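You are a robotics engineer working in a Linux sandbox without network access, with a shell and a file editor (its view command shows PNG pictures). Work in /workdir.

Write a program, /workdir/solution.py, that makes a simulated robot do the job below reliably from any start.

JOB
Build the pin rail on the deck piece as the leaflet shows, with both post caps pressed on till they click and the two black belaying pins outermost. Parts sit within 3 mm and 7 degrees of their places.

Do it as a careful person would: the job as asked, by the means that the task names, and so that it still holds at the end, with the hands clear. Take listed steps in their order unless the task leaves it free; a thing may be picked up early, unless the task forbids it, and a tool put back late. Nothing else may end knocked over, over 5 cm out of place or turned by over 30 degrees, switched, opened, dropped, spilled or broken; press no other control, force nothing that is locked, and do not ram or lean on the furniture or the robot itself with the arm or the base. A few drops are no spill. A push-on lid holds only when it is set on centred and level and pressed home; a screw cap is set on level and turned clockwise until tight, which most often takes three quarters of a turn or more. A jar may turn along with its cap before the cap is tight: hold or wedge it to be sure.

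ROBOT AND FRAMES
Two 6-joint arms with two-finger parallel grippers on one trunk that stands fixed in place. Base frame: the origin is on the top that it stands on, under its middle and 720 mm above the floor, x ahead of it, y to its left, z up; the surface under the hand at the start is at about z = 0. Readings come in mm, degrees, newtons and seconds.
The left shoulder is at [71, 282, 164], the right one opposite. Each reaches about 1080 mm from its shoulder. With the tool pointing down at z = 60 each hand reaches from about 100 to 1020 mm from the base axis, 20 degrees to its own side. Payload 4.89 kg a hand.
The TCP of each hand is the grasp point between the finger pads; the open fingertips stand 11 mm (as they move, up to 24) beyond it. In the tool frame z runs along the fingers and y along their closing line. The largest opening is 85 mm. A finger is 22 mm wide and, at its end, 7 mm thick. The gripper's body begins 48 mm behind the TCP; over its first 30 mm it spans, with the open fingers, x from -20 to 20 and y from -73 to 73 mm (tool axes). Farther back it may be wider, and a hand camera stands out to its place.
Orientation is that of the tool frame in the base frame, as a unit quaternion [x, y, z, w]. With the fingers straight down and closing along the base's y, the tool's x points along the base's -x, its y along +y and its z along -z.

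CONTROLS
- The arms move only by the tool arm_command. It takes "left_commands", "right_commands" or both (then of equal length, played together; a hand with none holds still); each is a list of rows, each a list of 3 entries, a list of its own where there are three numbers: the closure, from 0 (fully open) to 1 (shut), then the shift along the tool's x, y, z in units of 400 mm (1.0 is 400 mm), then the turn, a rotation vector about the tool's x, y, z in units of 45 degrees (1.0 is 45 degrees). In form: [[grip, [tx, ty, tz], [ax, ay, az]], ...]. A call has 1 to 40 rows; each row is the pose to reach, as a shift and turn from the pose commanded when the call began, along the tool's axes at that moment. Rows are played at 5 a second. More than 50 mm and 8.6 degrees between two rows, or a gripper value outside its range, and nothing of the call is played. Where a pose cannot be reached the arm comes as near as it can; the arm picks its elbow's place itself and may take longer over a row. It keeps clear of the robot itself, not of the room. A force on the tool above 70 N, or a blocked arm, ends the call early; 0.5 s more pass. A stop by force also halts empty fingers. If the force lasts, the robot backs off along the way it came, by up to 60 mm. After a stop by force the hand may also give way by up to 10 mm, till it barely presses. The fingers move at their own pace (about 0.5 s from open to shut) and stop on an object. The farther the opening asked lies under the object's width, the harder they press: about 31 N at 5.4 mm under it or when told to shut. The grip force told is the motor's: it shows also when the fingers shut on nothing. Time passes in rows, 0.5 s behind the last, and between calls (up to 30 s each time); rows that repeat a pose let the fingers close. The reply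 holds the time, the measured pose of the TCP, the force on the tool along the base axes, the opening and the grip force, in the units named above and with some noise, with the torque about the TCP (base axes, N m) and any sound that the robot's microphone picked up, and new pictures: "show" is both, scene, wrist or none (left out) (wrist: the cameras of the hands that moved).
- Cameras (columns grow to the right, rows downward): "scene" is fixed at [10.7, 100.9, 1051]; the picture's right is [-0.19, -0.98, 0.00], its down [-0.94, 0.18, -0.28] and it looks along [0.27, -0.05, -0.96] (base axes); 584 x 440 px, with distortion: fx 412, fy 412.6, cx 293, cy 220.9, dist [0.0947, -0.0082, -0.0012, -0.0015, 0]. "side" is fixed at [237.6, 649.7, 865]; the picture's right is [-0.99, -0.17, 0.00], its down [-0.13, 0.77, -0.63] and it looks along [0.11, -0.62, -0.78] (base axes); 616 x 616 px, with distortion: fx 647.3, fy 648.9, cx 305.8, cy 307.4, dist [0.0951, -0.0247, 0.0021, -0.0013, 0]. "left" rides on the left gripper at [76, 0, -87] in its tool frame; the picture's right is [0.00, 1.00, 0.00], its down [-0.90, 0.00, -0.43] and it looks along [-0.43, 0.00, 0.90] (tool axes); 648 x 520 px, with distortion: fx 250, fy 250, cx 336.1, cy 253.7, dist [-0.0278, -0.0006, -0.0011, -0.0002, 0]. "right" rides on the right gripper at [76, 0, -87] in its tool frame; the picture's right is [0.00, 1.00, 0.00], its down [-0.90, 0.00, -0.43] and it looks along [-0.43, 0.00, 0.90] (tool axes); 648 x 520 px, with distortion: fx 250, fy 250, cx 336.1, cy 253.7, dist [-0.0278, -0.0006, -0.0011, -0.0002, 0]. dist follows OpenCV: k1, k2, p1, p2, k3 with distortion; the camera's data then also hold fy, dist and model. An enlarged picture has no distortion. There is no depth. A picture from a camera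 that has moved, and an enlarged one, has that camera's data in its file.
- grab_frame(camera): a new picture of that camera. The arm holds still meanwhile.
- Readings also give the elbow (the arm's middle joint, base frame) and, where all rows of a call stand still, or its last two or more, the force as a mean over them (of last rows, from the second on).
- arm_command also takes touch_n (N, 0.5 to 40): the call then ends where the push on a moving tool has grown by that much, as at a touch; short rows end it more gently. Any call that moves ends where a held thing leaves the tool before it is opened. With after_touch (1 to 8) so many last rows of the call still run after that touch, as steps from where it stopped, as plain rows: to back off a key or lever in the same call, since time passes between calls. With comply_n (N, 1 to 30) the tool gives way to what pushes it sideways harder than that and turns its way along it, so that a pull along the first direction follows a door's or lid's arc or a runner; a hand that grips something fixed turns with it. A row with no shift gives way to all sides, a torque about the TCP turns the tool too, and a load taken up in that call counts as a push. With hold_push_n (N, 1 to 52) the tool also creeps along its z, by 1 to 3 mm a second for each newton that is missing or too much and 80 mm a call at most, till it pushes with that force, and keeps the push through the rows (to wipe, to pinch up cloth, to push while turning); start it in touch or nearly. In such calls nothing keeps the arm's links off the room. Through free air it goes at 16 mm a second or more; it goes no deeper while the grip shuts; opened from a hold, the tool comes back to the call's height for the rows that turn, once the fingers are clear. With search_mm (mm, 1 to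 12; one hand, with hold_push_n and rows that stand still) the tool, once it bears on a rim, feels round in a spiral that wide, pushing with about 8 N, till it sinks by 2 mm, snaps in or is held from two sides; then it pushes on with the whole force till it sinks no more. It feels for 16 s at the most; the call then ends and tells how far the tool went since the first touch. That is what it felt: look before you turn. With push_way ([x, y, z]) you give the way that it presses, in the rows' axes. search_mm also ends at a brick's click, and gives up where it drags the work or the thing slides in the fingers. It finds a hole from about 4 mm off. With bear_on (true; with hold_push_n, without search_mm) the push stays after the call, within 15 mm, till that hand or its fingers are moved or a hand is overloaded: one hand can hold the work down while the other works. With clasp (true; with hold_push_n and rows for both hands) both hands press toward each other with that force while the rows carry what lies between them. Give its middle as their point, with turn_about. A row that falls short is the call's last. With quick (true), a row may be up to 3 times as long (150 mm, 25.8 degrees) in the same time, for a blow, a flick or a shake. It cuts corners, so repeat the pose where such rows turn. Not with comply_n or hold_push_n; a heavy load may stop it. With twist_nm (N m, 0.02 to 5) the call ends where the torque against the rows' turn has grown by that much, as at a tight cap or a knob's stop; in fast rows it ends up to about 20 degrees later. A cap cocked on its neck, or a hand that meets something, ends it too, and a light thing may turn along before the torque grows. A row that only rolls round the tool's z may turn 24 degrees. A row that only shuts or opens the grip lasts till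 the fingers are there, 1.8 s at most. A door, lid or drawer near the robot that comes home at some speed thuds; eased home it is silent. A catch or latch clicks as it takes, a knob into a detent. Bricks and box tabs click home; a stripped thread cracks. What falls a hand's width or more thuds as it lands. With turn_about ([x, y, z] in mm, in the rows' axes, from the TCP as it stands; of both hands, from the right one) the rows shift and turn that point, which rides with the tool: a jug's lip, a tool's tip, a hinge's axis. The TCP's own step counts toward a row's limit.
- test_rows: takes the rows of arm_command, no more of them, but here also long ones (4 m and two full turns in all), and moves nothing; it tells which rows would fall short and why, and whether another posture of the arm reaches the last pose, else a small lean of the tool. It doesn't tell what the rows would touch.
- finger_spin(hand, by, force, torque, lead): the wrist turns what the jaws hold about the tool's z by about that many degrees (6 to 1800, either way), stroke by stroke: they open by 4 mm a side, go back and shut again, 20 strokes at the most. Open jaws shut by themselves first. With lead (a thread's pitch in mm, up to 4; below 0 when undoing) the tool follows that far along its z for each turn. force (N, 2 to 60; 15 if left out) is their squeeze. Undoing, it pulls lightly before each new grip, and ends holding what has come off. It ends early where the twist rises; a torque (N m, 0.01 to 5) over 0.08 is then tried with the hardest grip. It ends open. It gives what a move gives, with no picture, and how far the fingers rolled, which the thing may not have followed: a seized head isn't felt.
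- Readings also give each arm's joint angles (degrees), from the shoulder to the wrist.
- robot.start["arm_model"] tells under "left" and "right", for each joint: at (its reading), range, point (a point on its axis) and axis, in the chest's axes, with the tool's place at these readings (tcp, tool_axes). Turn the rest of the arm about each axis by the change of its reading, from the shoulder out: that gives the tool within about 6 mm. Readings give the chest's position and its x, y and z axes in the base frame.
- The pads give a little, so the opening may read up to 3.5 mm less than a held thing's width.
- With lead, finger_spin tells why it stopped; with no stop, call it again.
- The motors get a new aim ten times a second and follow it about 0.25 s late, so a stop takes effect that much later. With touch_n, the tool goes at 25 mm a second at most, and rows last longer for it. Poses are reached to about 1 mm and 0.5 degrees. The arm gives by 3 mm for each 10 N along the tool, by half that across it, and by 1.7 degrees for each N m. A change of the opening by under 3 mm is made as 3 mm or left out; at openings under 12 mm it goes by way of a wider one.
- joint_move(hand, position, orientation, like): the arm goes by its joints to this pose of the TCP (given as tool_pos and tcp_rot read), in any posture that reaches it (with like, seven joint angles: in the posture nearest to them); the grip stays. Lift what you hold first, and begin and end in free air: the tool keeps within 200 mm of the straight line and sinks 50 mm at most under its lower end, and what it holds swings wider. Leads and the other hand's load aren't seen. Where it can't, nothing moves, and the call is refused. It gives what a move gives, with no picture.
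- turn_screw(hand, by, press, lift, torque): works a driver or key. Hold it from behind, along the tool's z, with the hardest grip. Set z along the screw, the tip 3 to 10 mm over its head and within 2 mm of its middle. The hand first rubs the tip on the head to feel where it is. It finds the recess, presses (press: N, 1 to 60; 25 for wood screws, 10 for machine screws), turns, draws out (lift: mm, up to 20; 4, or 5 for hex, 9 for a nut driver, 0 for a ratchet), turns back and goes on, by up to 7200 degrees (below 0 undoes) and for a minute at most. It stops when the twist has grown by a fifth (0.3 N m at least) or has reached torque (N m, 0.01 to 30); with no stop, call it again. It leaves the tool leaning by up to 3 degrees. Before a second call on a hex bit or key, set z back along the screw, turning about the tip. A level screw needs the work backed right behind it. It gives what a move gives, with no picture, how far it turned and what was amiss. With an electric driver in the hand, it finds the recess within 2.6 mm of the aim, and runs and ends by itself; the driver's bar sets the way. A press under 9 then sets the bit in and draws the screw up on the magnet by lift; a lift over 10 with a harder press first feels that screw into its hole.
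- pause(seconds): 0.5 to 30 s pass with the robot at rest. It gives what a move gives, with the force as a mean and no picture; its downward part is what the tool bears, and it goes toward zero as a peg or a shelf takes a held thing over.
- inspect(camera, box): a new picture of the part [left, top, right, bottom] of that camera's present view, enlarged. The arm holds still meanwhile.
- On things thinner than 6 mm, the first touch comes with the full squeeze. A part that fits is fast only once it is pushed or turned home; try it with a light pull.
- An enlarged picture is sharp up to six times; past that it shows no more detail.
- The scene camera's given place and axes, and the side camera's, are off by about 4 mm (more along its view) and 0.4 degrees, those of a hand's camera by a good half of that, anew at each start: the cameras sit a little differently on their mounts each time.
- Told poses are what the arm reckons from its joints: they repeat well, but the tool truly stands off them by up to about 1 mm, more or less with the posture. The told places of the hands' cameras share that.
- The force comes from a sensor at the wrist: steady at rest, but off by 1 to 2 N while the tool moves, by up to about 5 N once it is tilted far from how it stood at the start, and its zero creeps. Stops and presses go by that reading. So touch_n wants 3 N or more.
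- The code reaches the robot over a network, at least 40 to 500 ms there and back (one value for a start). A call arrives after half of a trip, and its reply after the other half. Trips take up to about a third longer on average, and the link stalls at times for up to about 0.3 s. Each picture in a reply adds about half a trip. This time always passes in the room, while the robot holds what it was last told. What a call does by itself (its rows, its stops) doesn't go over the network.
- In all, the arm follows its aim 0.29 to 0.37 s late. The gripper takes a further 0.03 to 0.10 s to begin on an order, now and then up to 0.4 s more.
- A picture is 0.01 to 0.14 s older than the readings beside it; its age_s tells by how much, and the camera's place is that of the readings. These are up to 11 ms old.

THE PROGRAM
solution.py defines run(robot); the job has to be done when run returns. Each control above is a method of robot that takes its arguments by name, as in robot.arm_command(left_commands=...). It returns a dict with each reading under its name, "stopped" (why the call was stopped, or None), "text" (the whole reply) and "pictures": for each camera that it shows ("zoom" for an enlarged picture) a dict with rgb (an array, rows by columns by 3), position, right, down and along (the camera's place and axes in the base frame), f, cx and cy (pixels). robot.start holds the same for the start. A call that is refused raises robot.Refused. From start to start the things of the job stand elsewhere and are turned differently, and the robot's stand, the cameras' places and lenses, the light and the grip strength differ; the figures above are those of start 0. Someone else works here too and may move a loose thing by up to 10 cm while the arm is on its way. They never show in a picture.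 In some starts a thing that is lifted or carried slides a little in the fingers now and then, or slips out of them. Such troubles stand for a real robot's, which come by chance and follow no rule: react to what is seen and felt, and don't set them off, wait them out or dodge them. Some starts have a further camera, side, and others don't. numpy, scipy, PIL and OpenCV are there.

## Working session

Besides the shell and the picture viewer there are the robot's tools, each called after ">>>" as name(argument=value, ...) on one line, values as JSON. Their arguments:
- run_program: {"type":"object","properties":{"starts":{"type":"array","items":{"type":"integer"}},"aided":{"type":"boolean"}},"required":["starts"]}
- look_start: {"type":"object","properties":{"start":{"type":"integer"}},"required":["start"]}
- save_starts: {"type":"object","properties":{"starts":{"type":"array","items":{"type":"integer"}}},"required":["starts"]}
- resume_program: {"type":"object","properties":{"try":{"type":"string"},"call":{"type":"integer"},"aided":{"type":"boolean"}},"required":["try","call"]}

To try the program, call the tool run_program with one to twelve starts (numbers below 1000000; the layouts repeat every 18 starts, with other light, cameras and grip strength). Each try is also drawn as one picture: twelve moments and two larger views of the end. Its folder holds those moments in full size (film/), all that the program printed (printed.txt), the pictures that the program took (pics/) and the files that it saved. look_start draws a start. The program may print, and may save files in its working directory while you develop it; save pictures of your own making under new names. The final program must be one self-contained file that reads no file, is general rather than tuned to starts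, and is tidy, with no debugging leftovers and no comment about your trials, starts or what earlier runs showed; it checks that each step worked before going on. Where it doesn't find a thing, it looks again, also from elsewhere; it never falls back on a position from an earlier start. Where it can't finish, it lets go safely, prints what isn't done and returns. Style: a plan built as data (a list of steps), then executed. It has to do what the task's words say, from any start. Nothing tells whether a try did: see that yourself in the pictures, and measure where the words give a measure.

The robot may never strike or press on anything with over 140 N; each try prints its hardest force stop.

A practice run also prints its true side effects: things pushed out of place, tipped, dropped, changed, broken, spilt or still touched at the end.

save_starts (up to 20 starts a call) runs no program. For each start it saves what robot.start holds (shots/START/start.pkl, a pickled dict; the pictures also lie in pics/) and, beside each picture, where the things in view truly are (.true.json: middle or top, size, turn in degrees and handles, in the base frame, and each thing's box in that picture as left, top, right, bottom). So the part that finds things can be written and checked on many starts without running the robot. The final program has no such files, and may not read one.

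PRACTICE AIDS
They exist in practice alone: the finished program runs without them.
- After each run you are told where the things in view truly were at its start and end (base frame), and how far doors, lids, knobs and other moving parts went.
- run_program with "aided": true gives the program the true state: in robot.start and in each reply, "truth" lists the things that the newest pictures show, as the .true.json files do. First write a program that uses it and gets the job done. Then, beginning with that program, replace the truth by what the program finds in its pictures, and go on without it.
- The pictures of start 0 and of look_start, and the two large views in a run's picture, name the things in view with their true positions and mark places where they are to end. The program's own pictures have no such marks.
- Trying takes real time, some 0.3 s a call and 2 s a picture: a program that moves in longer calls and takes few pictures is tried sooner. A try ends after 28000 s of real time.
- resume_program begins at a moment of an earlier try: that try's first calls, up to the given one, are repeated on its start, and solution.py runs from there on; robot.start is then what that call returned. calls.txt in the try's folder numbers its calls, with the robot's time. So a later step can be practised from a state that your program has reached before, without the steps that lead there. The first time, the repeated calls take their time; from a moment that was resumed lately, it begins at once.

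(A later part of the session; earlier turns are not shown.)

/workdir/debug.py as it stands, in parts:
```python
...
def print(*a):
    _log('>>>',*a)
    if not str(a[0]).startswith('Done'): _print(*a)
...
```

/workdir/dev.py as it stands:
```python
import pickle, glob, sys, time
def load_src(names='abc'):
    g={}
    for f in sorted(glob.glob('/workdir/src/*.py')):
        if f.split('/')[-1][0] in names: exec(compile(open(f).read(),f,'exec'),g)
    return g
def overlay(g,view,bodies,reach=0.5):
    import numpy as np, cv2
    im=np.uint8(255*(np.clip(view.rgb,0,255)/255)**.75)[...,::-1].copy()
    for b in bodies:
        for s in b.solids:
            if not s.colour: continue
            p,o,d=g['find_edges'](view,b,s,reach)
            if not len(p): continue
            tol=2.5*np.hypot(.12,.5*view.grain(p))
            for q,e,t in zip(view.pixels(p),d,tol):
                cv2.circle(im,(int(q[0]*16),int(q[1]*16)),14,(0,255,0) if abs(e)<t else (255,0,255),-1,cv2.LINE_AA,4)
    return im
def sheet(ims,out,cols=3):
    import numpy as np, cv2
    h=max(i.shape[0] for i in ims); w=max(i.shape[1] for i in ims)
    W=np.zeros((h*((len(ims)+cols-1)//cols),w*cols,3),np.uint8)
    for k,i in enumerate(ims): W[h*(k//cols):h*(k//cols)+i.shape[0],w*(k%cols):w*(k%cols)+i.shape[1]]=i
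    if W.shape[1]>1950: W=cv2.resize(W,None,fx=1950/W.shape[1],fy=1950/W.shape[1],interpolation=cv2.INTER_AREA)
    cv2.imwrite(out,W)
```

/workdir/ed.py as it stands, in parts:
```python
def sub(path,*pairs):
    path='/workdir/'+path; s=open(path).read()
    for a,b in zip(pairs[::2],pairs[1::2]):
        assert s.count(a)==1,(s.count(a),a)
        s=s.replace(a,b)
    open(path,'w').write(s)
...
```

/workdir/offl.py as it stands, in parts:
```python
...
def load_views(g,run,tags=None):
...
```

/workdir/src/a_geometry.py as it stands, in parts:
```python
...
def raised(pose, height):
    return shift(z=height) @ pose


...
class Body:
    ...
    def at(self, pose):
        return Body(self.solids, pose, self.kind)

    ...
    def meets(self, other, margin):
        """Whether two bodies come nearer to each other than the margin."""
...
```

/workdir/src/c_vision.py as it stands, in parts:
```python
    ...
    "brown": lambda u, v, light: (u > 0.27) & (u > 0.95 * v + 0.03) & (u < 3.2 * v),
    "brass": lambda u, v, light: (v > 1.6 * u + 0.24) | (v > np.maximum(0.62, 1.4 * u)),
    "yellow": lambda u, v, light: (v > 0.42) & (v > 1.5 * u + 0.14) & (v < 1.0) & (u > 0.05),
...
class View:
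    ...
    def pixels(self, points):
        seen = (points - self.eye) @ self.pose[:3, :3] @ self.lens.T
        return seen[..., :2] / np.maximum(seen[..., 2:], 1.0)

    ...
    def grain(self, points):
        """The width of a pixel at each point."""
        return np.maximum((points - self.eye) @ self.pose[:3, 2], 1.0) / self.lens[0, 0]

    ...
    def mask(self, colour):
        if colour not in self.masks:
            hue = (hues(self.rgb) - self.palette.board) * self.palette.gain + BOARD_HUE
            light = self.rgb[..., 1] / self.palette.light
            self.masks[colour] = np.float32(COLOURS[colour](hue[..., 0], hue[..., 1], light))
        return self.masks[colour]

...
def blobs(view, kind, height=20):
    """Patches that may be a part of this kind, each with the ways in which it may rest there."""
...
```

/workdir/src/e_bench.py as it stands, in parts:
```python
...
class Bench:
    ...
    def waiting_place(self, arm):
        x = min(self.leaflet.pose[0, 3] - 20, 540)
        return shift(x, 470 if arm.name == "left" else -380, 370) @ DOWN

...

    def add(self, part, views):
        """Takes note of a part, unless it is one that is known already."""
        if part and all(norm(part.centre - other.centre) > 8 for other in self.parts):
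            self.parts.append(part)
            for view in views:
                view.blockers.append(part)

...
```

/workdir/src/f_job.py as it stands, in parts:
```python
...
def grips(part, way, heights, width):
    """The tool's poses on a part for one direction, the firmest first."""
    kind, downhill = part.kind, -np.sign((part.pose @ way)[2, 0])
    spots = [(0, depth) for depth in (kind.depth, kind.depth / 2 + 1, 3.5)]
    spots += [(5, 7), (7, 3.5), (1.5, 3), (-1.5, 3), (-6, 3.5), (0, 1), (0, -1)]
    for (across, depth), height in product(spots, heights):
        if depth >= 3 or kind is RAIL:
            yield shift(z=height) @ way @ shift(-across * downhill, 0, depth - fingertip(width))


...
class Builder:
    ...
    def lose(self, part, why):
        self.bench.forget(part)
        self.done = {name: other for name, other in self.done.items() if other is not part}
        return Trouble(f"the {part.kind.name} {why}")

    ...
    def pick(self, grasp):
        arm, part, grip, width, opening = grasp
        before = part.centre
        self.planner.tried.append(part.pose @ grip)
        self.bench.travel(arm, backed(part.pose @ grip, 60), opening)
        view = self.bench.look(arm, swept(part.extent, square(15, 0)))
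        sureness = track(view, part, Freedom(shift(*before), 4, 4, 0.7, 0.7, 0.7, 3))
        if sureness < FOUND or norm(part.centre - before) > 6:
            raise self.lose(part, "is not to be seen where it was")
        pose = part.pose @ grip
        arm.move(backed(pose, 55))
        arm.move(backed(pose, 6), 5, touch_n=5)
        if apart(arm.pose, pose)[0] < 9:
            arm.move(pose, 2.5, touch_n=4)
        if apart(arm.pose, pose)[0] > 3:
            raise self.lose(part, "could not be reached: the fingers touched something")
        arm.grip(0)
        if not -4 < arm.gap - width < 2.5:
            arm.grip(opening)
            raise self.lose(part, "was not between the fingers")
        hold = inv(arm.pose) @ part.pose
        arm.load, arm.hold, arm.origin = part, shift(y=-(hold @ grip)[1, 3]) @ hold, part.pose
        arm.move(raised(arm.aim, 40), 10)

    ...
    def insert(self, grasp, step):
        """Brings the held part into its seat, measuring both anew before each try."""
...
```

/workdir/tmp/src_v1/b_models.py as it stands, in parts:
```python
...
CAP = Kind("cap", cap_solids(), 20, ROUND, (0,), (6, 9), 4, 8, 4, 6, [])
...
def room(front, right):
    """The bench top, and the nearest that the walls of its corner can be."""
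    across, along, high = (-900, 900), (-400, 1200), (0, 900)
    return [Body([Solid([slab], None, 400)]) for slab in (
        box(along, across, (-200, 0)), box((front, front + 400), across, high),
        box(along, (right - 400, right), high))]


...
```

View /workdir/start0/pics/000_scene.png

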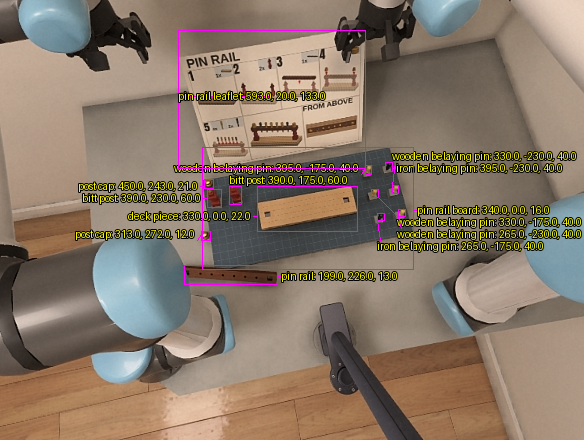

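View /workdir/tmp/leaf.png

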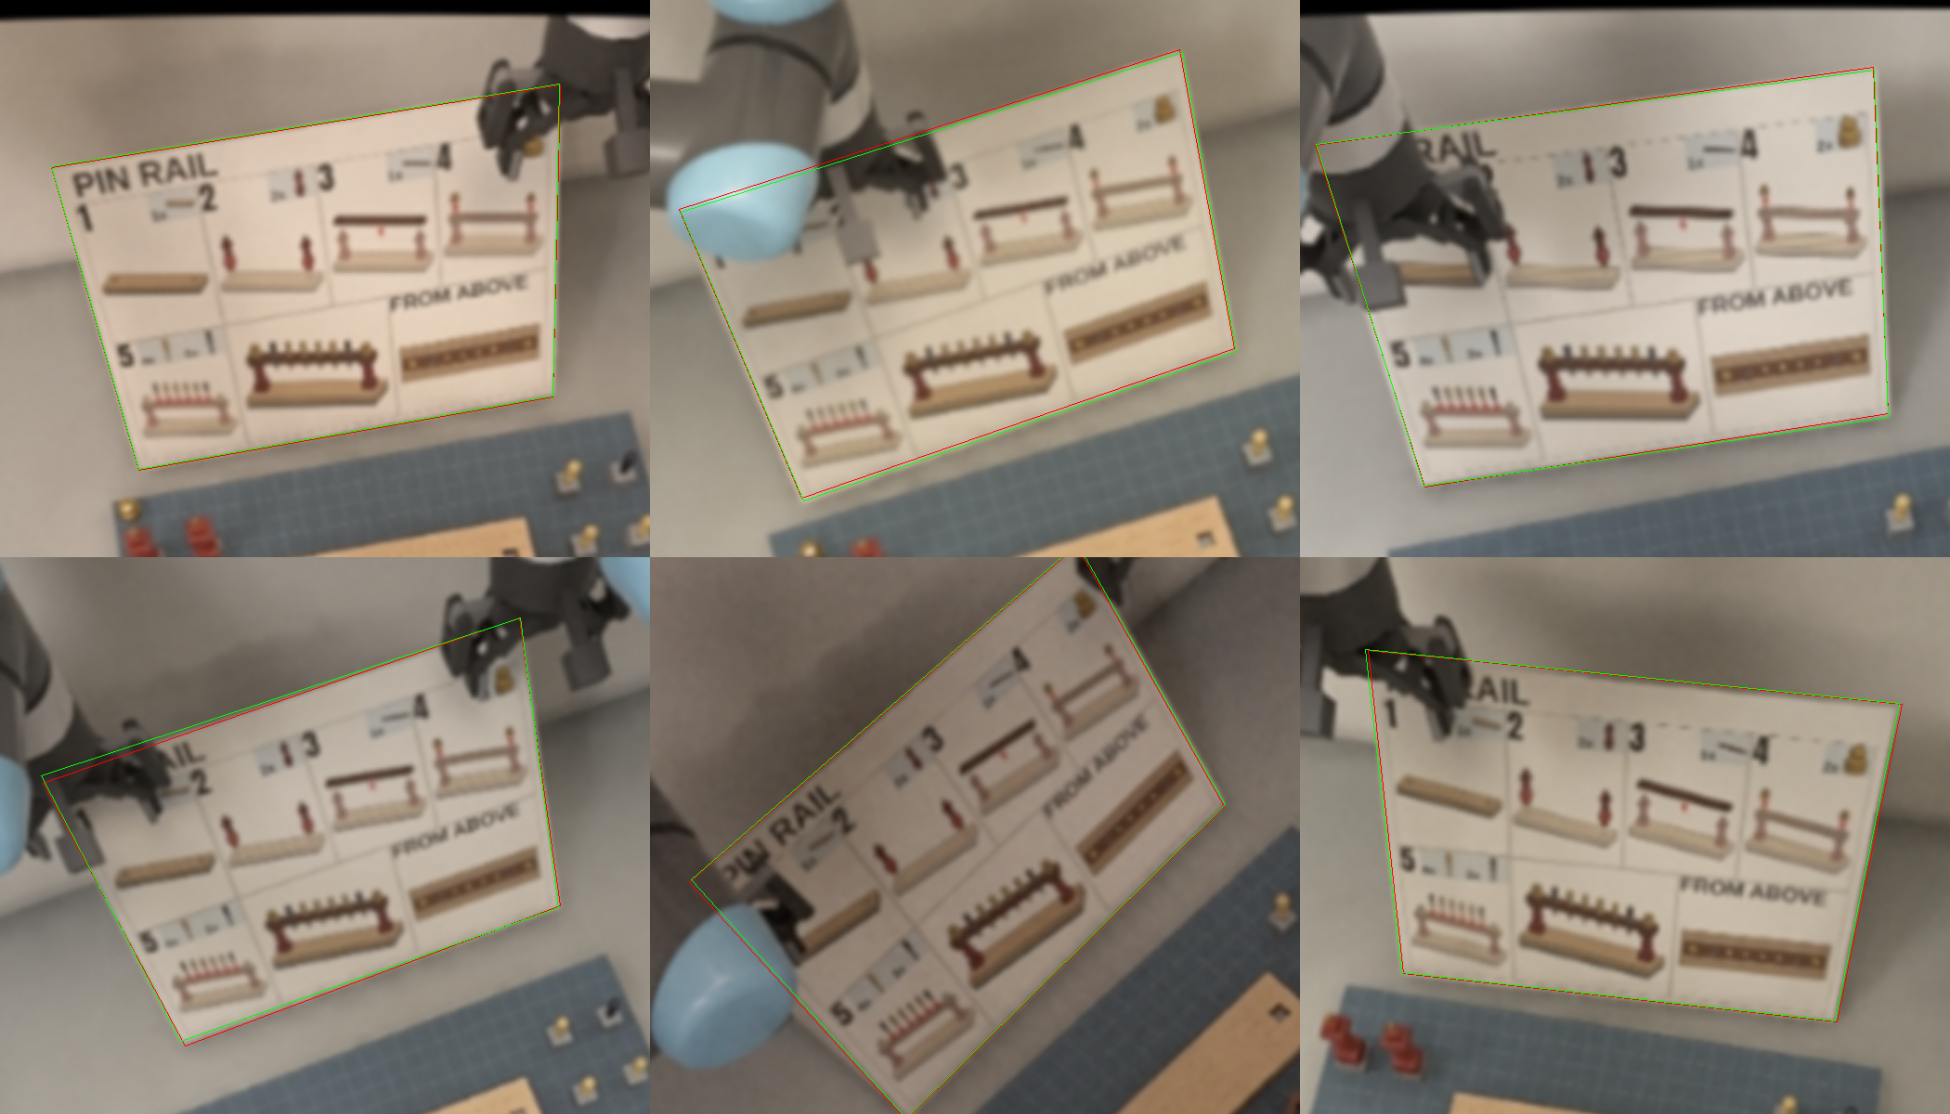

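```bash
cd /workdir && grep -v "   cmd" runs/012_start2/log.txt | cut -c1-190 | head -150
```

```text
[6 8s] calibrated left 0.92 [-0.2   1.64  0.21] [ 0.09  0.05 -0.11] deck [328.98 -49.63  35.02] [ 0.01 -0.01 -0.07] leaflet [611.06 -39.41] Palette(board=array([-0.11, -0.08], dtype=float32)
[12 15s] holders ['black pin', 'black pin', 'wooden pin', 'wooden pin', 'wooden pin', 'wooden pin', 'post', 'post']
[12 15s]   blobs 9 rail [(0.86, [201.0, -169.0])]
[12 15s]   blobs 9 cap []
[12 15s]   blobs 12 rail [(0.44, [194.0, -81.0])]
[12 15s]   blobs 12 cap [(0.42, [219.0, 142.0]), (0.28, [317.0, 203.0])]
[18 25s] locate rail [ 201. -169.   20.] 2.6s [ 201.7 -171.1   13. ] [ 201.7 -171.1   13. ] z[ 0.08 -1.    0.02] x[ 0.31  0.   -0.95] q 0.99 fill 0.92 err [-0.3 -0.1 -0. ]
[24 36s] locate cap [219. 142.  20.] 0.6s [219.1 142.1  19.2] [219.2 142.1   7. ] z[-0. -0.  1.] x[ 1.   -0.01  0.  ] q 0.91 fill 0.98 err [-0.9  0.1 -1.8]
[30 43s] locate cap [317. 203.  20.] 0.6s [318.  204.8  19.8] [318.1 204.8   7.6] z[-0.01 -0.    1.  ] x[1.   0.   0.01] q 0.85 fill 0.96 err [-1.  -0.2 -1.2]
[32 43s] GRIP set the right post 0.1s left tool [389.1 124.9  89. ] z[ 0.  0. -1.] x[-1. -0. -0.] grip [-0.   0.  80.1] z[ 0.  0. -1.] x[-1.  0. -0.] 22 34
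[34 47s] track post q 0.97 fill 0.98 [389.3 125.   59.7] err [-0.7  0.  -0.3] inhand [ -0.04  -0.11 140.08] [ -0.22   0.24 -57.29]
[43 63s] track post q 0.95 fill 0.99 [ 329.5 -153.1  105.8] err [-0.5 -0.1 -0.2] inhand [-0.8   0.39 80.38] [  0.09  -0.29 -57.29]
[43 63s] deck q 1.00 [ 0.21 -0.07  0.19] [ 0. -0.  0.] now [329.19 -49.7 ] -0.07
[43 63s] misfit insert post [ 1.24 34.51] q 0.95
[47 72s] misfit lower post [ 0.28 -0.86] q 0.95
[48 72s] track post q 0.98 fill 0.99 [ 329.3 -153.8   70.6] err [-0.7  0.2 -0.4] inhand [-0.91  0.34 80.37] [  0.17  -0.24 -57.3 ]
[48 72s] misfit insert post [ 0.07 -0.71] q 0.98
[51 75s] deck q 1.00 [-0.09 -0.12  0.37] [ 0.01 -0.01 -0.01] now [329.12 -49.81] -0.08
[51 75s] misfit shows_seated post [ 0.33 -0.74] q 0.98
[51 75s] >>> Done: set the right post
[53 75s] GRIP set the left post 0.1s left tool [389.1 179.8  89. ] z[ 0.  0. -1.] x[-1.  0. -0.] grip [-0.   0.  80.1] z[ 0.  0. -1.] x[-1.  0. -0.] 22 42
[55 80s] track post q 0.95 fill 0.98 [389.5 179.9  59.6] err [-0.5 -0.1 -0.4] inhand [ -0.57   0.6  140.  ] [ -0.01  -0.03 -57.3 ]
[64 94s] track post q 0.99 fill 0.99 [328.9  53.8 106.2] err [-0.1 -0.2 -0.8] inhand [ 0.01  0.45 79.88] [ -0.16  -0.34 -57.29]
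[64 94s] deck q 1.00 [-0.06 -0.06  0.28] [-0. -0.  0.] now [329.07 -49.87] -0.08
[64 94s] misfit insert post [ 0.53 34.74] q 0.99
[68 103s] misfit lower post [ 0.51 -0.7 ] q 0.99
[69 103s] track post q 0.99 fill 0.99 [329.2  54.   70.7] err [-0.8  0.  -0.3] inhand [-0.03  0.42 79.86] [ -0.12  -0.31 -57.29]
[69 103s] misfit insert post [ 0.18 -0.74] q 0.99
[72 106s] deck q 1.00 [-0.12  0.05  0.06] [-0.    0.   -0.01] now [328.92 -49.83] -0.09
[72 106s] misfit shows_seated post [ 0.21 -0.6 ] q 0.99
[72 106s] >>> Done: set the left post
[73 106s]    test left hand would fall short: row 6, 7 (row 6: the arm would meet the other arm; short by 43.0 mm and 0.0 degrees; another posture of the arm reaches the last pose)
[74 106s]    test left hand would fall short: row 7, 8 (row 7: the arm would meet the other arm; short by 79.0 mm and 0.0 degrees; another posture of the arm reaches the last pose)
[75 106s]    test left hand would fall short: row 5, 7 (row 5: the arm would meet the other arm; short by 11.0 mm and 4.0 degrees; no clear posture reaches the last pose from here; it does
[76 106s]    test left hand would fall short: row 7, 8 (row 7: the arm would meet the other arm; short by 65.0 mm and 0.0 degrees; another posture of the arm reaches the last pose)
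[77 106s]    test left hand would fall short: row 7, 8 (row 7: the arm would meet the other arm; short by 70.0 mm and 0.0 degrees; no clear posture reaches the last pose from here; it does
[80 113s] GRIP lay the rail 1.0s right tool [ 193.8 -146.3   30.3] z[ 0.31  0.   -0.95] x[-0.08  1.   -0.02] grip [-18.8   0.  -25. ] z[1. 0. 0.] x[ 0.  0. -1.] 26 33
[84 117s] calibrated right 0.91 [-0.52 -0.46  1.18] [ 0.18 -0.15 -0.11] deck [329.88 -49.25  35.02] [ 0.01 -0.01  0.07] leaflet [611.99 -38.06] Palette(board=array([-0.09, -0.05], dtype=floa
[86 123s] track rail q 0.99 fill 0.90 [ 202.8 -170.5   13.9] err [0.8 0.5 0.9] inhand [-23.35   1.17  78.34] [-57.3    0.16   0.08]
[95 138s] track rail q 0.99 fill 0.89 [330.  -49.4 148.8] err [0.  0.6 0.8] inhand [-25.73   0.08  18.74] [-57.3   -0.26  -0.03]
[95 138s] deck q 1.00 [ 0.2  -0.12  1.24] [ 0.05 -0.01  0.03] now [330.09 -49.29] 0.1
[95 138s] misfit insert rail [ 0.63 40.65] q 0.99
[99 147s] misfit lower rail [1.08 0.4 ] q 0.99
[100 147s] track rail q 0.99 fill 0.93 [330.8 -49.7 108.5] err [-0.2  0.3  1.5] inhand [-25.74   0.06  18.77] [-57.3   -0.23   0.01]
[100 147s] misfit insert rail [1.12 0.27] q 0.99
[103 151s] deck q 0.87 [0.42 0.19 1.41] [-0.07  0.26  0.04] now [330.18 -49.2 ] 0.14
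[103 151s] misfit shows_seated rail [0.57 0.36] q 0.99
[103 151s] >>> Done: lay the rail
[105 151s] GRIP set the right cap 0.1s right tool [219.1 142.   36.1] z[ 0.  0. -1.] x[-1.    0.01 -0.  ] grip [-0.   0.  29.1] z[ 0.  0. -1.] x[-1.  0. -0.] 20 40
[107 156s] track cap q 0.86 fill 0.98 [220.5 141.9  20.2] err [ 0.5 -0.1 -0.8] inhand [-1.15 -0.14 88.12] [ -1.03  -0.02 -57.29]
[117 174s] track cap q 1.00 fill 1.00 [ 330.9 -153.4  155.3] err [ 0.9 -0.4  0.3] inhand [ 0.03 -0.03 28.3 ] [ -0.16   0.06 -57.3 ]
[117 174s] deck q 0.70 [-0.19 -0.31  1.02] [-0.04  0.02 -0.03] now [330.01 -49.56] 0.11
[117 174s] misfit insert cap [ 1.06 28.12] q 1.00
[120 180s] misfit lower cap [0.35 0.49] q 1.00
[121 180s] track cap q 0.96 fill 1.00 [ 330.3 -154.   127.9] err [ 0.3 -0.  -0.1] inhand [ 0.14 -0.03 28.06] [  0.06   0.07 -57.3 ]
[121 180s] misfit insert cap [0.46 0.69] q 0.96
[124 184s] deck q 0.83 [-0.17 -0.24  1.15] [ 0.11  0.02 -0.  ] now [329.81 -49.62] 0.11
[124 184s] misfit shows_seated cap [0.18 1.14] q 0.95
[124 184s] >>> Done: set the right cap
[126 184s] GRIP set the left cap 0.1s right tool [317.9 204.8  36.7] z[ 0.01  0.   -1.  ] x[-1.   -0.   -0.01] grip [-0.   0.  29.1] z[ 0.  0. -1.] x[-1.  0. -0.] 20 40
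[128 189s] track cap q 0.92 fill 0.98 [319.4 205.   20.5] err [ 0.4  0.  -0.5] inhand [-0.85 -0.08 87.86] [ -0.8    0.11 -57.29]
[137 203s] track cap q 0.94 fill 1.00 [328.8  55.1 155.3] err [-0.2  0.1  0.3] inhand [ 0.52 -0.03 28.18] [  0.19   0.2  -57.3 ]
[137 203s] deck q 0.76 [-0.04 -0.02  0.85] [-0.01  0.01  0.03] now [329.81 -49.65] 0.14
[137 203s] misfit insert cap [ 1.05 28.26] q 0.94
[141 211s] misfit lower cap [0.46 0.64] q 0.94
[142 211s] track cap q 0.96 fill 1.00 [329.5  54.8 128.2] err [ 0.5 -0.2  1.2] inhand [ 0.56 -0.08 28.06] [  0.23   0.28 -57.29]
[142 211s] misfit insert cap [0.46 1.1 ] q 0.96
[145 214s] deck q 0.90 [-0.08 -0.13  0.93] [ 0.18 -0.02  0.03] now [329.8  -49.49] 0.17
[145 214s] misfit shows_seated cap [0.18 1.2 ] q 0.97
[145 214s] >>> Done: set the left cap
[148 218s] deck q 0.84 [-0.27 -0.34  0.03] [ 0.2  -0.37  0.16] now [329.81 -49.51] 0.33
[148 218s] misfit shows_seated cap [0.41 1.85] q 0.95
[155 230s] deck q 0.68 [ 0.29 -0.07 -1.1 ] [ 0.15 -0.28  0.23] now [330.13 -49.35] 0.56
[155 230s] misfit shows_seated cap [1.   1.26] q 0.95
[155 230s] >>> Done: press the right cap
[158 233s] deck q 0.90 [ 0.21 -0.44  0.02] [ 0.27 -0.27 -0.17] now [330.47 -49.36] 0.39
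[158 233s] misfit shows_seated cap [0.29 1.77] q 0.95
[165 246s] deck q 0.88 [ 0.03 -0.42  0.09] [ 0.31 -0.28 -0.14] now [330.7  -49.28] 0.25
[165 246s] misfit shows_seated cap [0.3  0.73] q 0.92
[165 246s] >>> Done: press the left cap
[167 246s] GRIP set a black pin in hole 1 0.1s right tool [ 394.  -279.7   70.3] z[-0. -0. -1.] x[-1.  0.  0.] grip [-0.   0.  61.3] z[ 0.  0. -1.] x[-1.  0. -0.] 12 32
[169 251s] track black pin q 0.98 fill 0.96 [ 395.3 -279.9   39.5] err [ 0.3  0.1 -0.5] inhand [ -1.28   0.22 120.94] [ -0.48  -0.14 -57.29]
[179 270s] track black pin q 0.92 fill 1.00 [ 330.8 -118.6  166.3] err [-0.2  0.4  1.3] inhand [ 0.37 -0.38 59.97] [  0.33   0.38 -57.29]
[179 270s] deck q 0.71 [-0.21  0.04  0.71] [-0.08  0.2  -0.06] now [330.3  -49.34] 0.19
[179 270s] misfit insert black pin [ 0.86 53.1 ] q 0.92
[184 282s] misfit lower black pin [0.54 0.52] q 0.92
[185 282s] track black pin q 1.00 fill 0.99 [ 330.5 -118.2  114.8] err [-0.5  0.8  2.8] inhand [ 0.02 -0.49 58.94] [  1.92   0.52 -57.26]
[185 282s] misfit insert black pin [1.88 1.64] q 1.00
[188 286s] deck q 0.69 [-0.1   0.16  0.15] [ 0.   -0.33  0.15] now [330.48 -49.18] 0.34
[188 286s] misfit shows_seated black pin [0.52 0.71] q 0.97
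[188 286s] >>> Done: set a black pin in hole 1
[190 286s] GRIP set a wooden pin in hole 2 0.1s right tool [ 394.2 -224.8   70.3] z[ 0. -0. -1.] x[-1.  0. -0.] grip [-0.   0.  61.3] z[ 0.  0. -1.] x[-1.  0. -0.] 12 32
[192 291s] track wooden pin q 1.00 fill 1.00 [ 395.  -224.9   40.1] err [0.  0.1 0.1] inhand [ -0.21   0.56 120.98] [ -0.53  -0.27 -57.29]
[202 310s] track wooden pin q 1.00 fill 1.00 [330.8 -90.5 165.7] err [-0.2  0.5  1.7] inhand [ 0.57  0.4  60.57] [  0.45  -0.46 -57.29]
[202 310s] deck q 0.61 [-0.1   0.26  1.01] [-0.14 -0.1   0.03] now [330.5  -49.12] 0.37
[202 310s] misfit insert wooden pin [ 0.45 52.23] q 1.00
[207 322s] misfit lower wooden pin [0.45 0.51] q 1.00
[208 322s] track wooden pin q 1.00 fill 1.00 [330.7 -90.6 115.1] err [-0.3  1.4  2.1] inhand [ 0.67  0.27 59.71] [  1.12  -0.33 -57.28]
[208 322s] misfit insert wooden pin [0.69 1.6 ] q 1.00
[211 326s] deck q 0.74 [-0.05 -0.18  0.04] [ 0.16 -0.21  0.05] now [330.7  -49.07] 0.41
[211 326s] misfit shows_seated wooden pin [0.32 1.66] q 1.00
[211 326s] >>> Done: set a wooden pin in hole 2
[213 326s] GRIP set a wooden pin in hole 3 0.1s right tool [ 329.2 -224.8   81.8] z[-0. -0. -1.] x[-1.  0.  0.] grip [-0.   0.  72.8] z[ 0.  0. -1.] x[-1.  0. -0.] 12 24
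[215 330s] track wooden pin q 0.97 fill 1.00 [ 330.2 -225.1   40.1] err [ 0.2 -0.1  0.1] inhand [ -0.32  -0.07 133.02] [ -0.4   -0.06 -57.29]
[225 349s] track wooden pin q 1.00 fill 1.00 [330.7 -62.6 166. ] err [-0.3  0.4  2. ] inhand [ 0.05 -0.11 71.67] [  1.41   0.08 -57.28]
[225 349s] deck q 0.77 [-0.3  -0.01  0.99] [-0.04 -0.37 -0.03] now [330.92 -49.14] 0.39
[225 349s] misfit insert wooden pin [ 1.32 52.49] q 1.00
[230 362s] misfit lower wooden pin [0.19 0.84] q 1.00
[231 362s] track wooden pin q 0.95 fill 1.00 [330.5 -62.6 115.3] err [-0.5  1.4  2.3] inhand [ 0.14 -0.22 71.16] [  1.72   0.19 -57.27]
[231 362s] misfit insert wooden pin [0.72 1.84] q 0.95
[234 365s] deck q 0.84 [-0.38 -0.23  0.67] [ 0.11 -0.39 -0.09] now [331.1  -49.21] 0.3
[234 365s] misfit shows_seated wooden pin [0.61 1.1 ] q 1.00
[234 365s] >>> Done: set a wooden pin in hole 3
[236 365s] GRIP set a wooden pin in hole 4 0.1s right tool [ 329.1 -279.8   70.3] z[ 0. -0. -1.] x[-1.  0. -0.] grip [-0.   0.  61.3] z[ 0.  0. -1.] x[-1.  0. -0.] 12 32
[238 370s] track wooden pin q 1.00 fill 1.00 [ 330.1 -280.2   40.1] err [ 0.1 -0.2  0.1] inhand [ -0.97  -0.31 120.7 ] [ -0.31   0.15 -57.29]
[248 389s] track wooden pin q 1.00 fill 1.00 [331.3 -34.8 165.6] err [-0.7  1.2  1.6] inhand [ 0.61  0.45 60.51] [  0.37  -0.53 -57.29]
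[248 389s] deck q 0.84 [ 0.19 -0.13  0.77] [ 0.03  0.41 -0.12] now [330.7  -49.29] 0.18
[248 389s] misfit insert wooden pin [ 1.04 52.33] q 1.00
[253 401s] misfit lower wooden pin [0.68 1.  ] q 1.00
[254 401s] track wooden pin q 1.00 fill 1.00 [330.8 -34.9 115. ] err [-0.2  1.1  2. ] inhand [ 0.49  0.36 59.78] [  1.24  -0.42 -57.28]
[254 401s] misfit insert wooden pin [0.91 1.67] q 1.00
[257 405s] deck q 1.00 [0.31 0.03 1.02] [-0.02  0.42 -0.05] now [330.41 -49.29] 0.12
[257 405s] misfit shows_seated wooden pin [0.28 1.09] q 1.00
[257 405s] >>> Done: set a wooden pin in hole 4
[259 405s] GRIP set a wooden pin in hole 5 0.1s right tool [ 264.  -279.8   70.3] z[-0. -0. -1.] x[-1.  0.  0.] grip [-0.   0.  61.3] z[ 0.  0. -1.] x[-1.  0. -0.] 12 32
[261 409s] track wooden pin q 1.00 fill 1.00 [ 264.9 -280.2   40.1] err [-0.1 -0.2  0.1] inhand [ -1.49  -0.73 120.76] [ -0.38   0.09 -57.29]
[271 428s] track wooden pin q 1.00 fill 1.00 [330.4  -8.  165.6] err [-0.6 -1.   1.6] inhand [ 0.39  0.12 60.47] [  0.7   -0.16 -57.29]
[271 428s] deck q 0.81 [ 0.33 -0.31  0.77] [-0.02 -0.06  0.03] now [330.85 -49.63] 0.15
[271 428s] misfit insert wooden pin [ 0.84 52.34] q 1.00
[274 438s] misfit lower wooden pin [0.38 1.04] q 1.00
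[275 438s] track wooden pin q 1.00 fill 1.00 [331.4  -8.6 114.7] err [ 0.4 -1.6  1.7] inhand [ 0.31  0.07 60.24] [  1.    -0.12 -57.29]
[275 438s] misfit insert wooden pin [0.83 1.36] q 1.00
[278 441s] deck q 0.82 [0.08 0.04 0.8 ] [-0.03 -0.13 -0.02] now [331.09 -49.63] 0.13
[278 441s] misfit shows_seated wooden pin [0.58 0.86] q 1.00
[278 441s] >>> Done: set a wooden pin in hole 5
[280 441s] GRIP set a black pin in hole 6 0.1s right tool [ 264.1 -224.6   70.3] z[-0. -0. -1.] x[-1.  0.  0.] grip [-0.   0.  61.3] z[ 0.  0. -1.] x[-1.  0. -0.] 12 32
[282 446s] track black pin q 0.97 fill 0.98 [ 265.3 -225.    39.6] err [ 0.3  0.  -0.4] inhand [ -1.14  -0.69 120.96] [ -0.42  -0.08 -57.29]
[292 465s] track black pin q 0.94 fill 0.88 [331.7  20.  165.7] err [0.7 0.  0.7] inhand [ 0.36 -0.03 60.6 ] [  0.22   0.04 -57.3 ]
[292 465s] deck q 0.85 [0.05 0.25 0.41] [-0.16 -0.14  0.05] now [331.4 -49.6] 0.18
[292 465s] misfit insert black pin [ 0.86 52.75] q 0.94
[297 477s] misfit lower black pin [0.27 0.25] q 0.94
[298 477s] track black pin q 0.95 fill 0.97 [330.8  19.9 114.2] err [-0.2 -1.1  1.2] inhand [ 0.67 -0.03 59.82] [  0.62  -0.01 -57.29]
[298 477s] misfit insert black pin [1.04 1.25] q 0.95
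[301 481s] deck q 0.82 [-0.24 -0.17  0.78] [-0.03 -0.13  0.01] now [331.35 -49.81] 0.18
[301 481s] misfit shows_seated black pin [0.08 0.65] q 0.91
[301 481s] >>> Done: set a black pin in hole 6
[304 486s] deck q 0.86 [-0.29  0.51  0.56] [ 0.01 -0.35 -0.01] now [331.3 -49.3] 0.18
[304 486s] misfit shows_seated post [ 1.21 -0.28] q 0.97
[304 486s] deck q 0.93 [-0.15  0.29  0.76] [-0.26  0.04 -0.12] now [330.91 -49.17] 0.06
[304 486s] misfit shows_seated post [ 0.54 -0.78] q 0.98
```

```bash
cd /workdir && cat > tmp/capblob.py <<'EOF'
import sys; sys.path.insert(0,'/workdir')
from offl import *
g=load_src('abc'); globals().update({k:v for k,v in g.items() if not k.startswith('__')})
np.set_printoptions(precision=2,suppress=True,linewidth=200)
ims=[]
for run in ['012_start1','012_start5','012_start2']:
    R=pickle.load(open(f'runs/{run}/replies.pkl','rb'))
    seen=0
    for v in load_views(g,f'runs/{run}',['survey']):
        seen+=1
        if seen>3 and v.n not in(215,): continue
        for t in R[v.n].get('truth') or []:
            if 'cap' in t['name'] and t['centre'][2]<60:
                c=np.array(t['centre']); px=v.pixels(c).astype(int)
                if px.min()<20 or (px>v.size-20).any(): continue
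                sl=np.s_[px[1]-20:px[1]+20,px[0]-20:px[0]+20]
                m=v.mask('brass')[sl]; gr=v.grain(c)
                print(run,v.n,c,'grain',gr.round(2),'area',m.sum()*gr**2/(20*24.4),[(round(b.likeness,2),b.spot.round()) for b in blobs(v,CAP)])
                a=cv2.resize(np.uint8(np.clip(v.rgb[sl]*1.3,0,255))[...,::-1],None,fx=5,fy=5,interpolation=cv2.INTER_NEAREST)
                b=cv2.resize(np.uint8(np.dstack([m,m,m])*255),None,fx=5,fy=5,interpolation=cv2.INTER_NEAREST)
                ims.append(np.hstack([a,b]))
sheet(ims,'tmp/m.jpg',4)
EOF
python3 tmp/capblob.py
```

```text
012_start1 12 [432. 176.  21.] grain 0.93 area 1.9391623933086488 []
012_start1 12 [256. 125.  21.] grain 0.71 area 1.3665532300015015 []
012_start1 21 [432. 176.  21.] grain 0.93 area 2.0190321195487826 []
012_start1 21 [256. 125.  21.] grain 0.71 area 1.3694332859752183 []
012_start5 12 [184. 201.   9.] grain 0.64 area 0.8566558066911591 [(np.float64(0.58), array([186., 198.,  20.])), (np.float64(0.51), array([257., 188.,  20.]))]
012_start5 12 [258. 189.  21.] grain 0.71 area 0.69868953875083 [(np.float64(0.58), array([186., 198.,  20.])), (np.float64(0.51), array([257., 188.,  20.]))]
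012_start5 215 [284. 147.  18.] grain 0.75 area 0.9669103977390214 []
012_start2 12 [220. 142.  21.] grain 0.66 area 0.6561853330952652 [(np.float64(0.42), array([219., 142.,  20.])), (np.float64(0.28), array([317., 203.,  20.]))]
012_start2 12 [319. 205.  21.] grain 0.78 area 0.6631402810171053 [(np.float64(0.42), array([219., 142.,  20.])), (np.float64(0.28), array([317., 203.,  20.]))]
```

View /workdir/tmp/m.jpg

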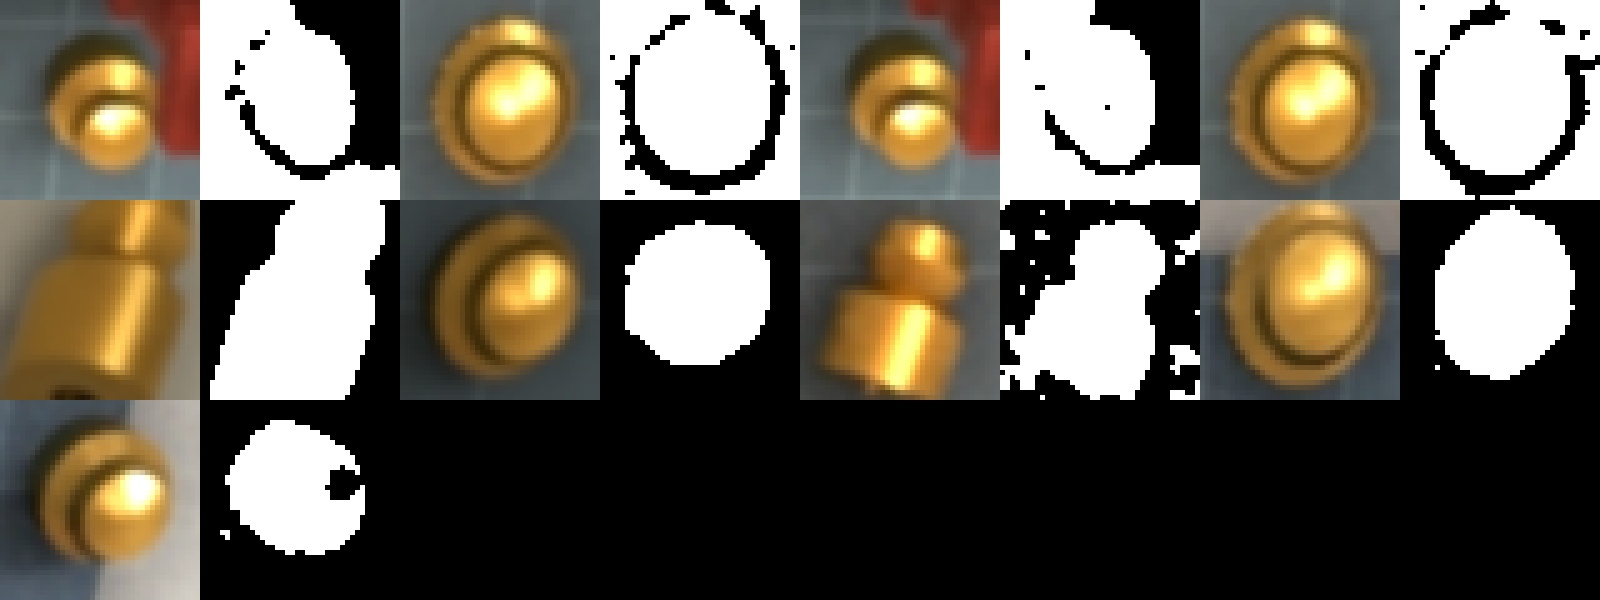

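```bash
cd /workdir && cat tmp/park.py; python3 - <<'EOF'
from ed import *
sub('src/c_vision.py',
'''    "brass": lambda u, v, light: (v > 1.6 * u + 0.24) | (v > np.maximum(0.62, 1.4 * u)),''',
'''    "brass": lambda u, v, light: v > np.clip(1.6 * u + 0.24, 0.25, np.maximum(0.62, 1.4 * u)),''')
sub('src/e_bench.py','else -380, 370)','else -325, 370)',
'''    def add(self, part, views):
        """Takes note of a part, unless it is one that is known already."""
        if part and all(norm(part.centre - other.centre) > 8 for other in self.parts):
            self.parts.append(part)
''','''    def rest(self, part):
        """Corrects a small error in a loose part's height, so that it lies on what is under it."""
        lifts = np.arange(-4, 6, 0.25)
        supports = [self.room[0], self.board, self.deck]
        free = [not any(part.at(raised(part.pose, lift)).meets(support, 0) for support in supports)
                for lift in lifts]
        if free[-1] and not free[0]:
            part.pose = raised(part.pose, lifts[free.index(True)])

    def add(self, part, views):
        """Takes note of a part, unless it is one that is known already."""
        if part and all(norm(part.centre - other.centre) > 8 for other in self.parts):
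            self.rest(part)
            self.parts.append(part)
''')
sub('src/f_job.py','spots += [(5, 7), (7, 3.5), (1.5, 3)','spots += [(4, 7), (6, 5), (7.5, 3.5), (1.5, 3)',
'''            raise self.lose(part, "is not to be seen where it was")
''','''            raise self.lose(part, "is not to be seen where it was")
        self.bench.rest(part)
''')
EOF
./build.sh dev; python3 - <<'EOF'
import pickle
s=pickle.load(open('/workdir/shots/5/start.pkl','rb')); print(s.keys())
R=pickle.load(open('/workdir/runs/012_start5/replies.pkl','rb'))
for t in R[12]['truth'][:4]: print(t)
EOF
ls shots/5/pics
```

```text
import sys; sys.path.insert(0,'/workdir')
from offl import *
g=load_src('abcdef'); globals().update({k:v for k,v in g.items() if k[0]!='_'})
np.set_printoptions(precision=0,suppress=True,linewidth=150)
class R: pass
for s in range(18):
    r=R(); r.start=pickle.load(open(f'shots/{s}/start.pkl','rb'))
    a=Arm(r,'right'); out=[]
    for y in (-305,-340,-380):
        j=a.solve(shift(540,y,370)@DOWN); out.append(a.links(j)[:,1].min())
    print(s,a.pose[:3,3],a.links(a.joints)[:,1].min().round(),np.array(out))
print(a.bones(j))
1668 solution.py
dict_keys(['stopped', 'text', 'clock', 'left_tool_pos', 'left_tcp_rot', 'left_force', 'left_torque', 'left_finger_gap', 'left_grip_force', 'left_joint angles', 'left_elbow', 'right_tool_pos', 'right_tcp_rot', 'right_force', 'right_torque', 'right_finger_gap', 'right_grip_force', 'right_joint angles', 'right_elbow', 'chest position', 'chest axes', 'pictures', 'arm_model'])
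{'name': 'bitt post', 'centre': [390.0, 125.0, 60.0], 'size': [22.0, 22.0, 102.0], 'yaw': -90.0, 'tilt': 0, 'foot_top_z': [9.0, 111.0]}
{'name': 'bitt post', 'centre': [390.0, 180.0, 60.0], 'size': [22.0, 22.0, 102.0], 'yaw': -90.0, 'tilt': 0, 'foot_top_z': [9.0, 111.0]}
{'name': 'pin rail', 'centre': [211.0, -44.0, 16.0], 'size': [240.0, 26.0, 14.0], 'yaw': 117.0, 'tilt': 8, 'foot_top_z': [0.0, 31.0]}
{'name': 'iron belaying pin', 'centre': [395.0, -280.0, 40.0], 'size': [12.0, 12.0, 61.0], 'yaw': -90.0, 'tilt': 0, 'foot_top_z': [9.0, 70.0]}
000_left.json
000_left.png
000_left.true.json
000_right.json
000_right.png
000_right.true.json
000_scene.json
000_scene.png
000_scene.true.json
000_side.json
000_side.png
000_side.true.json
```

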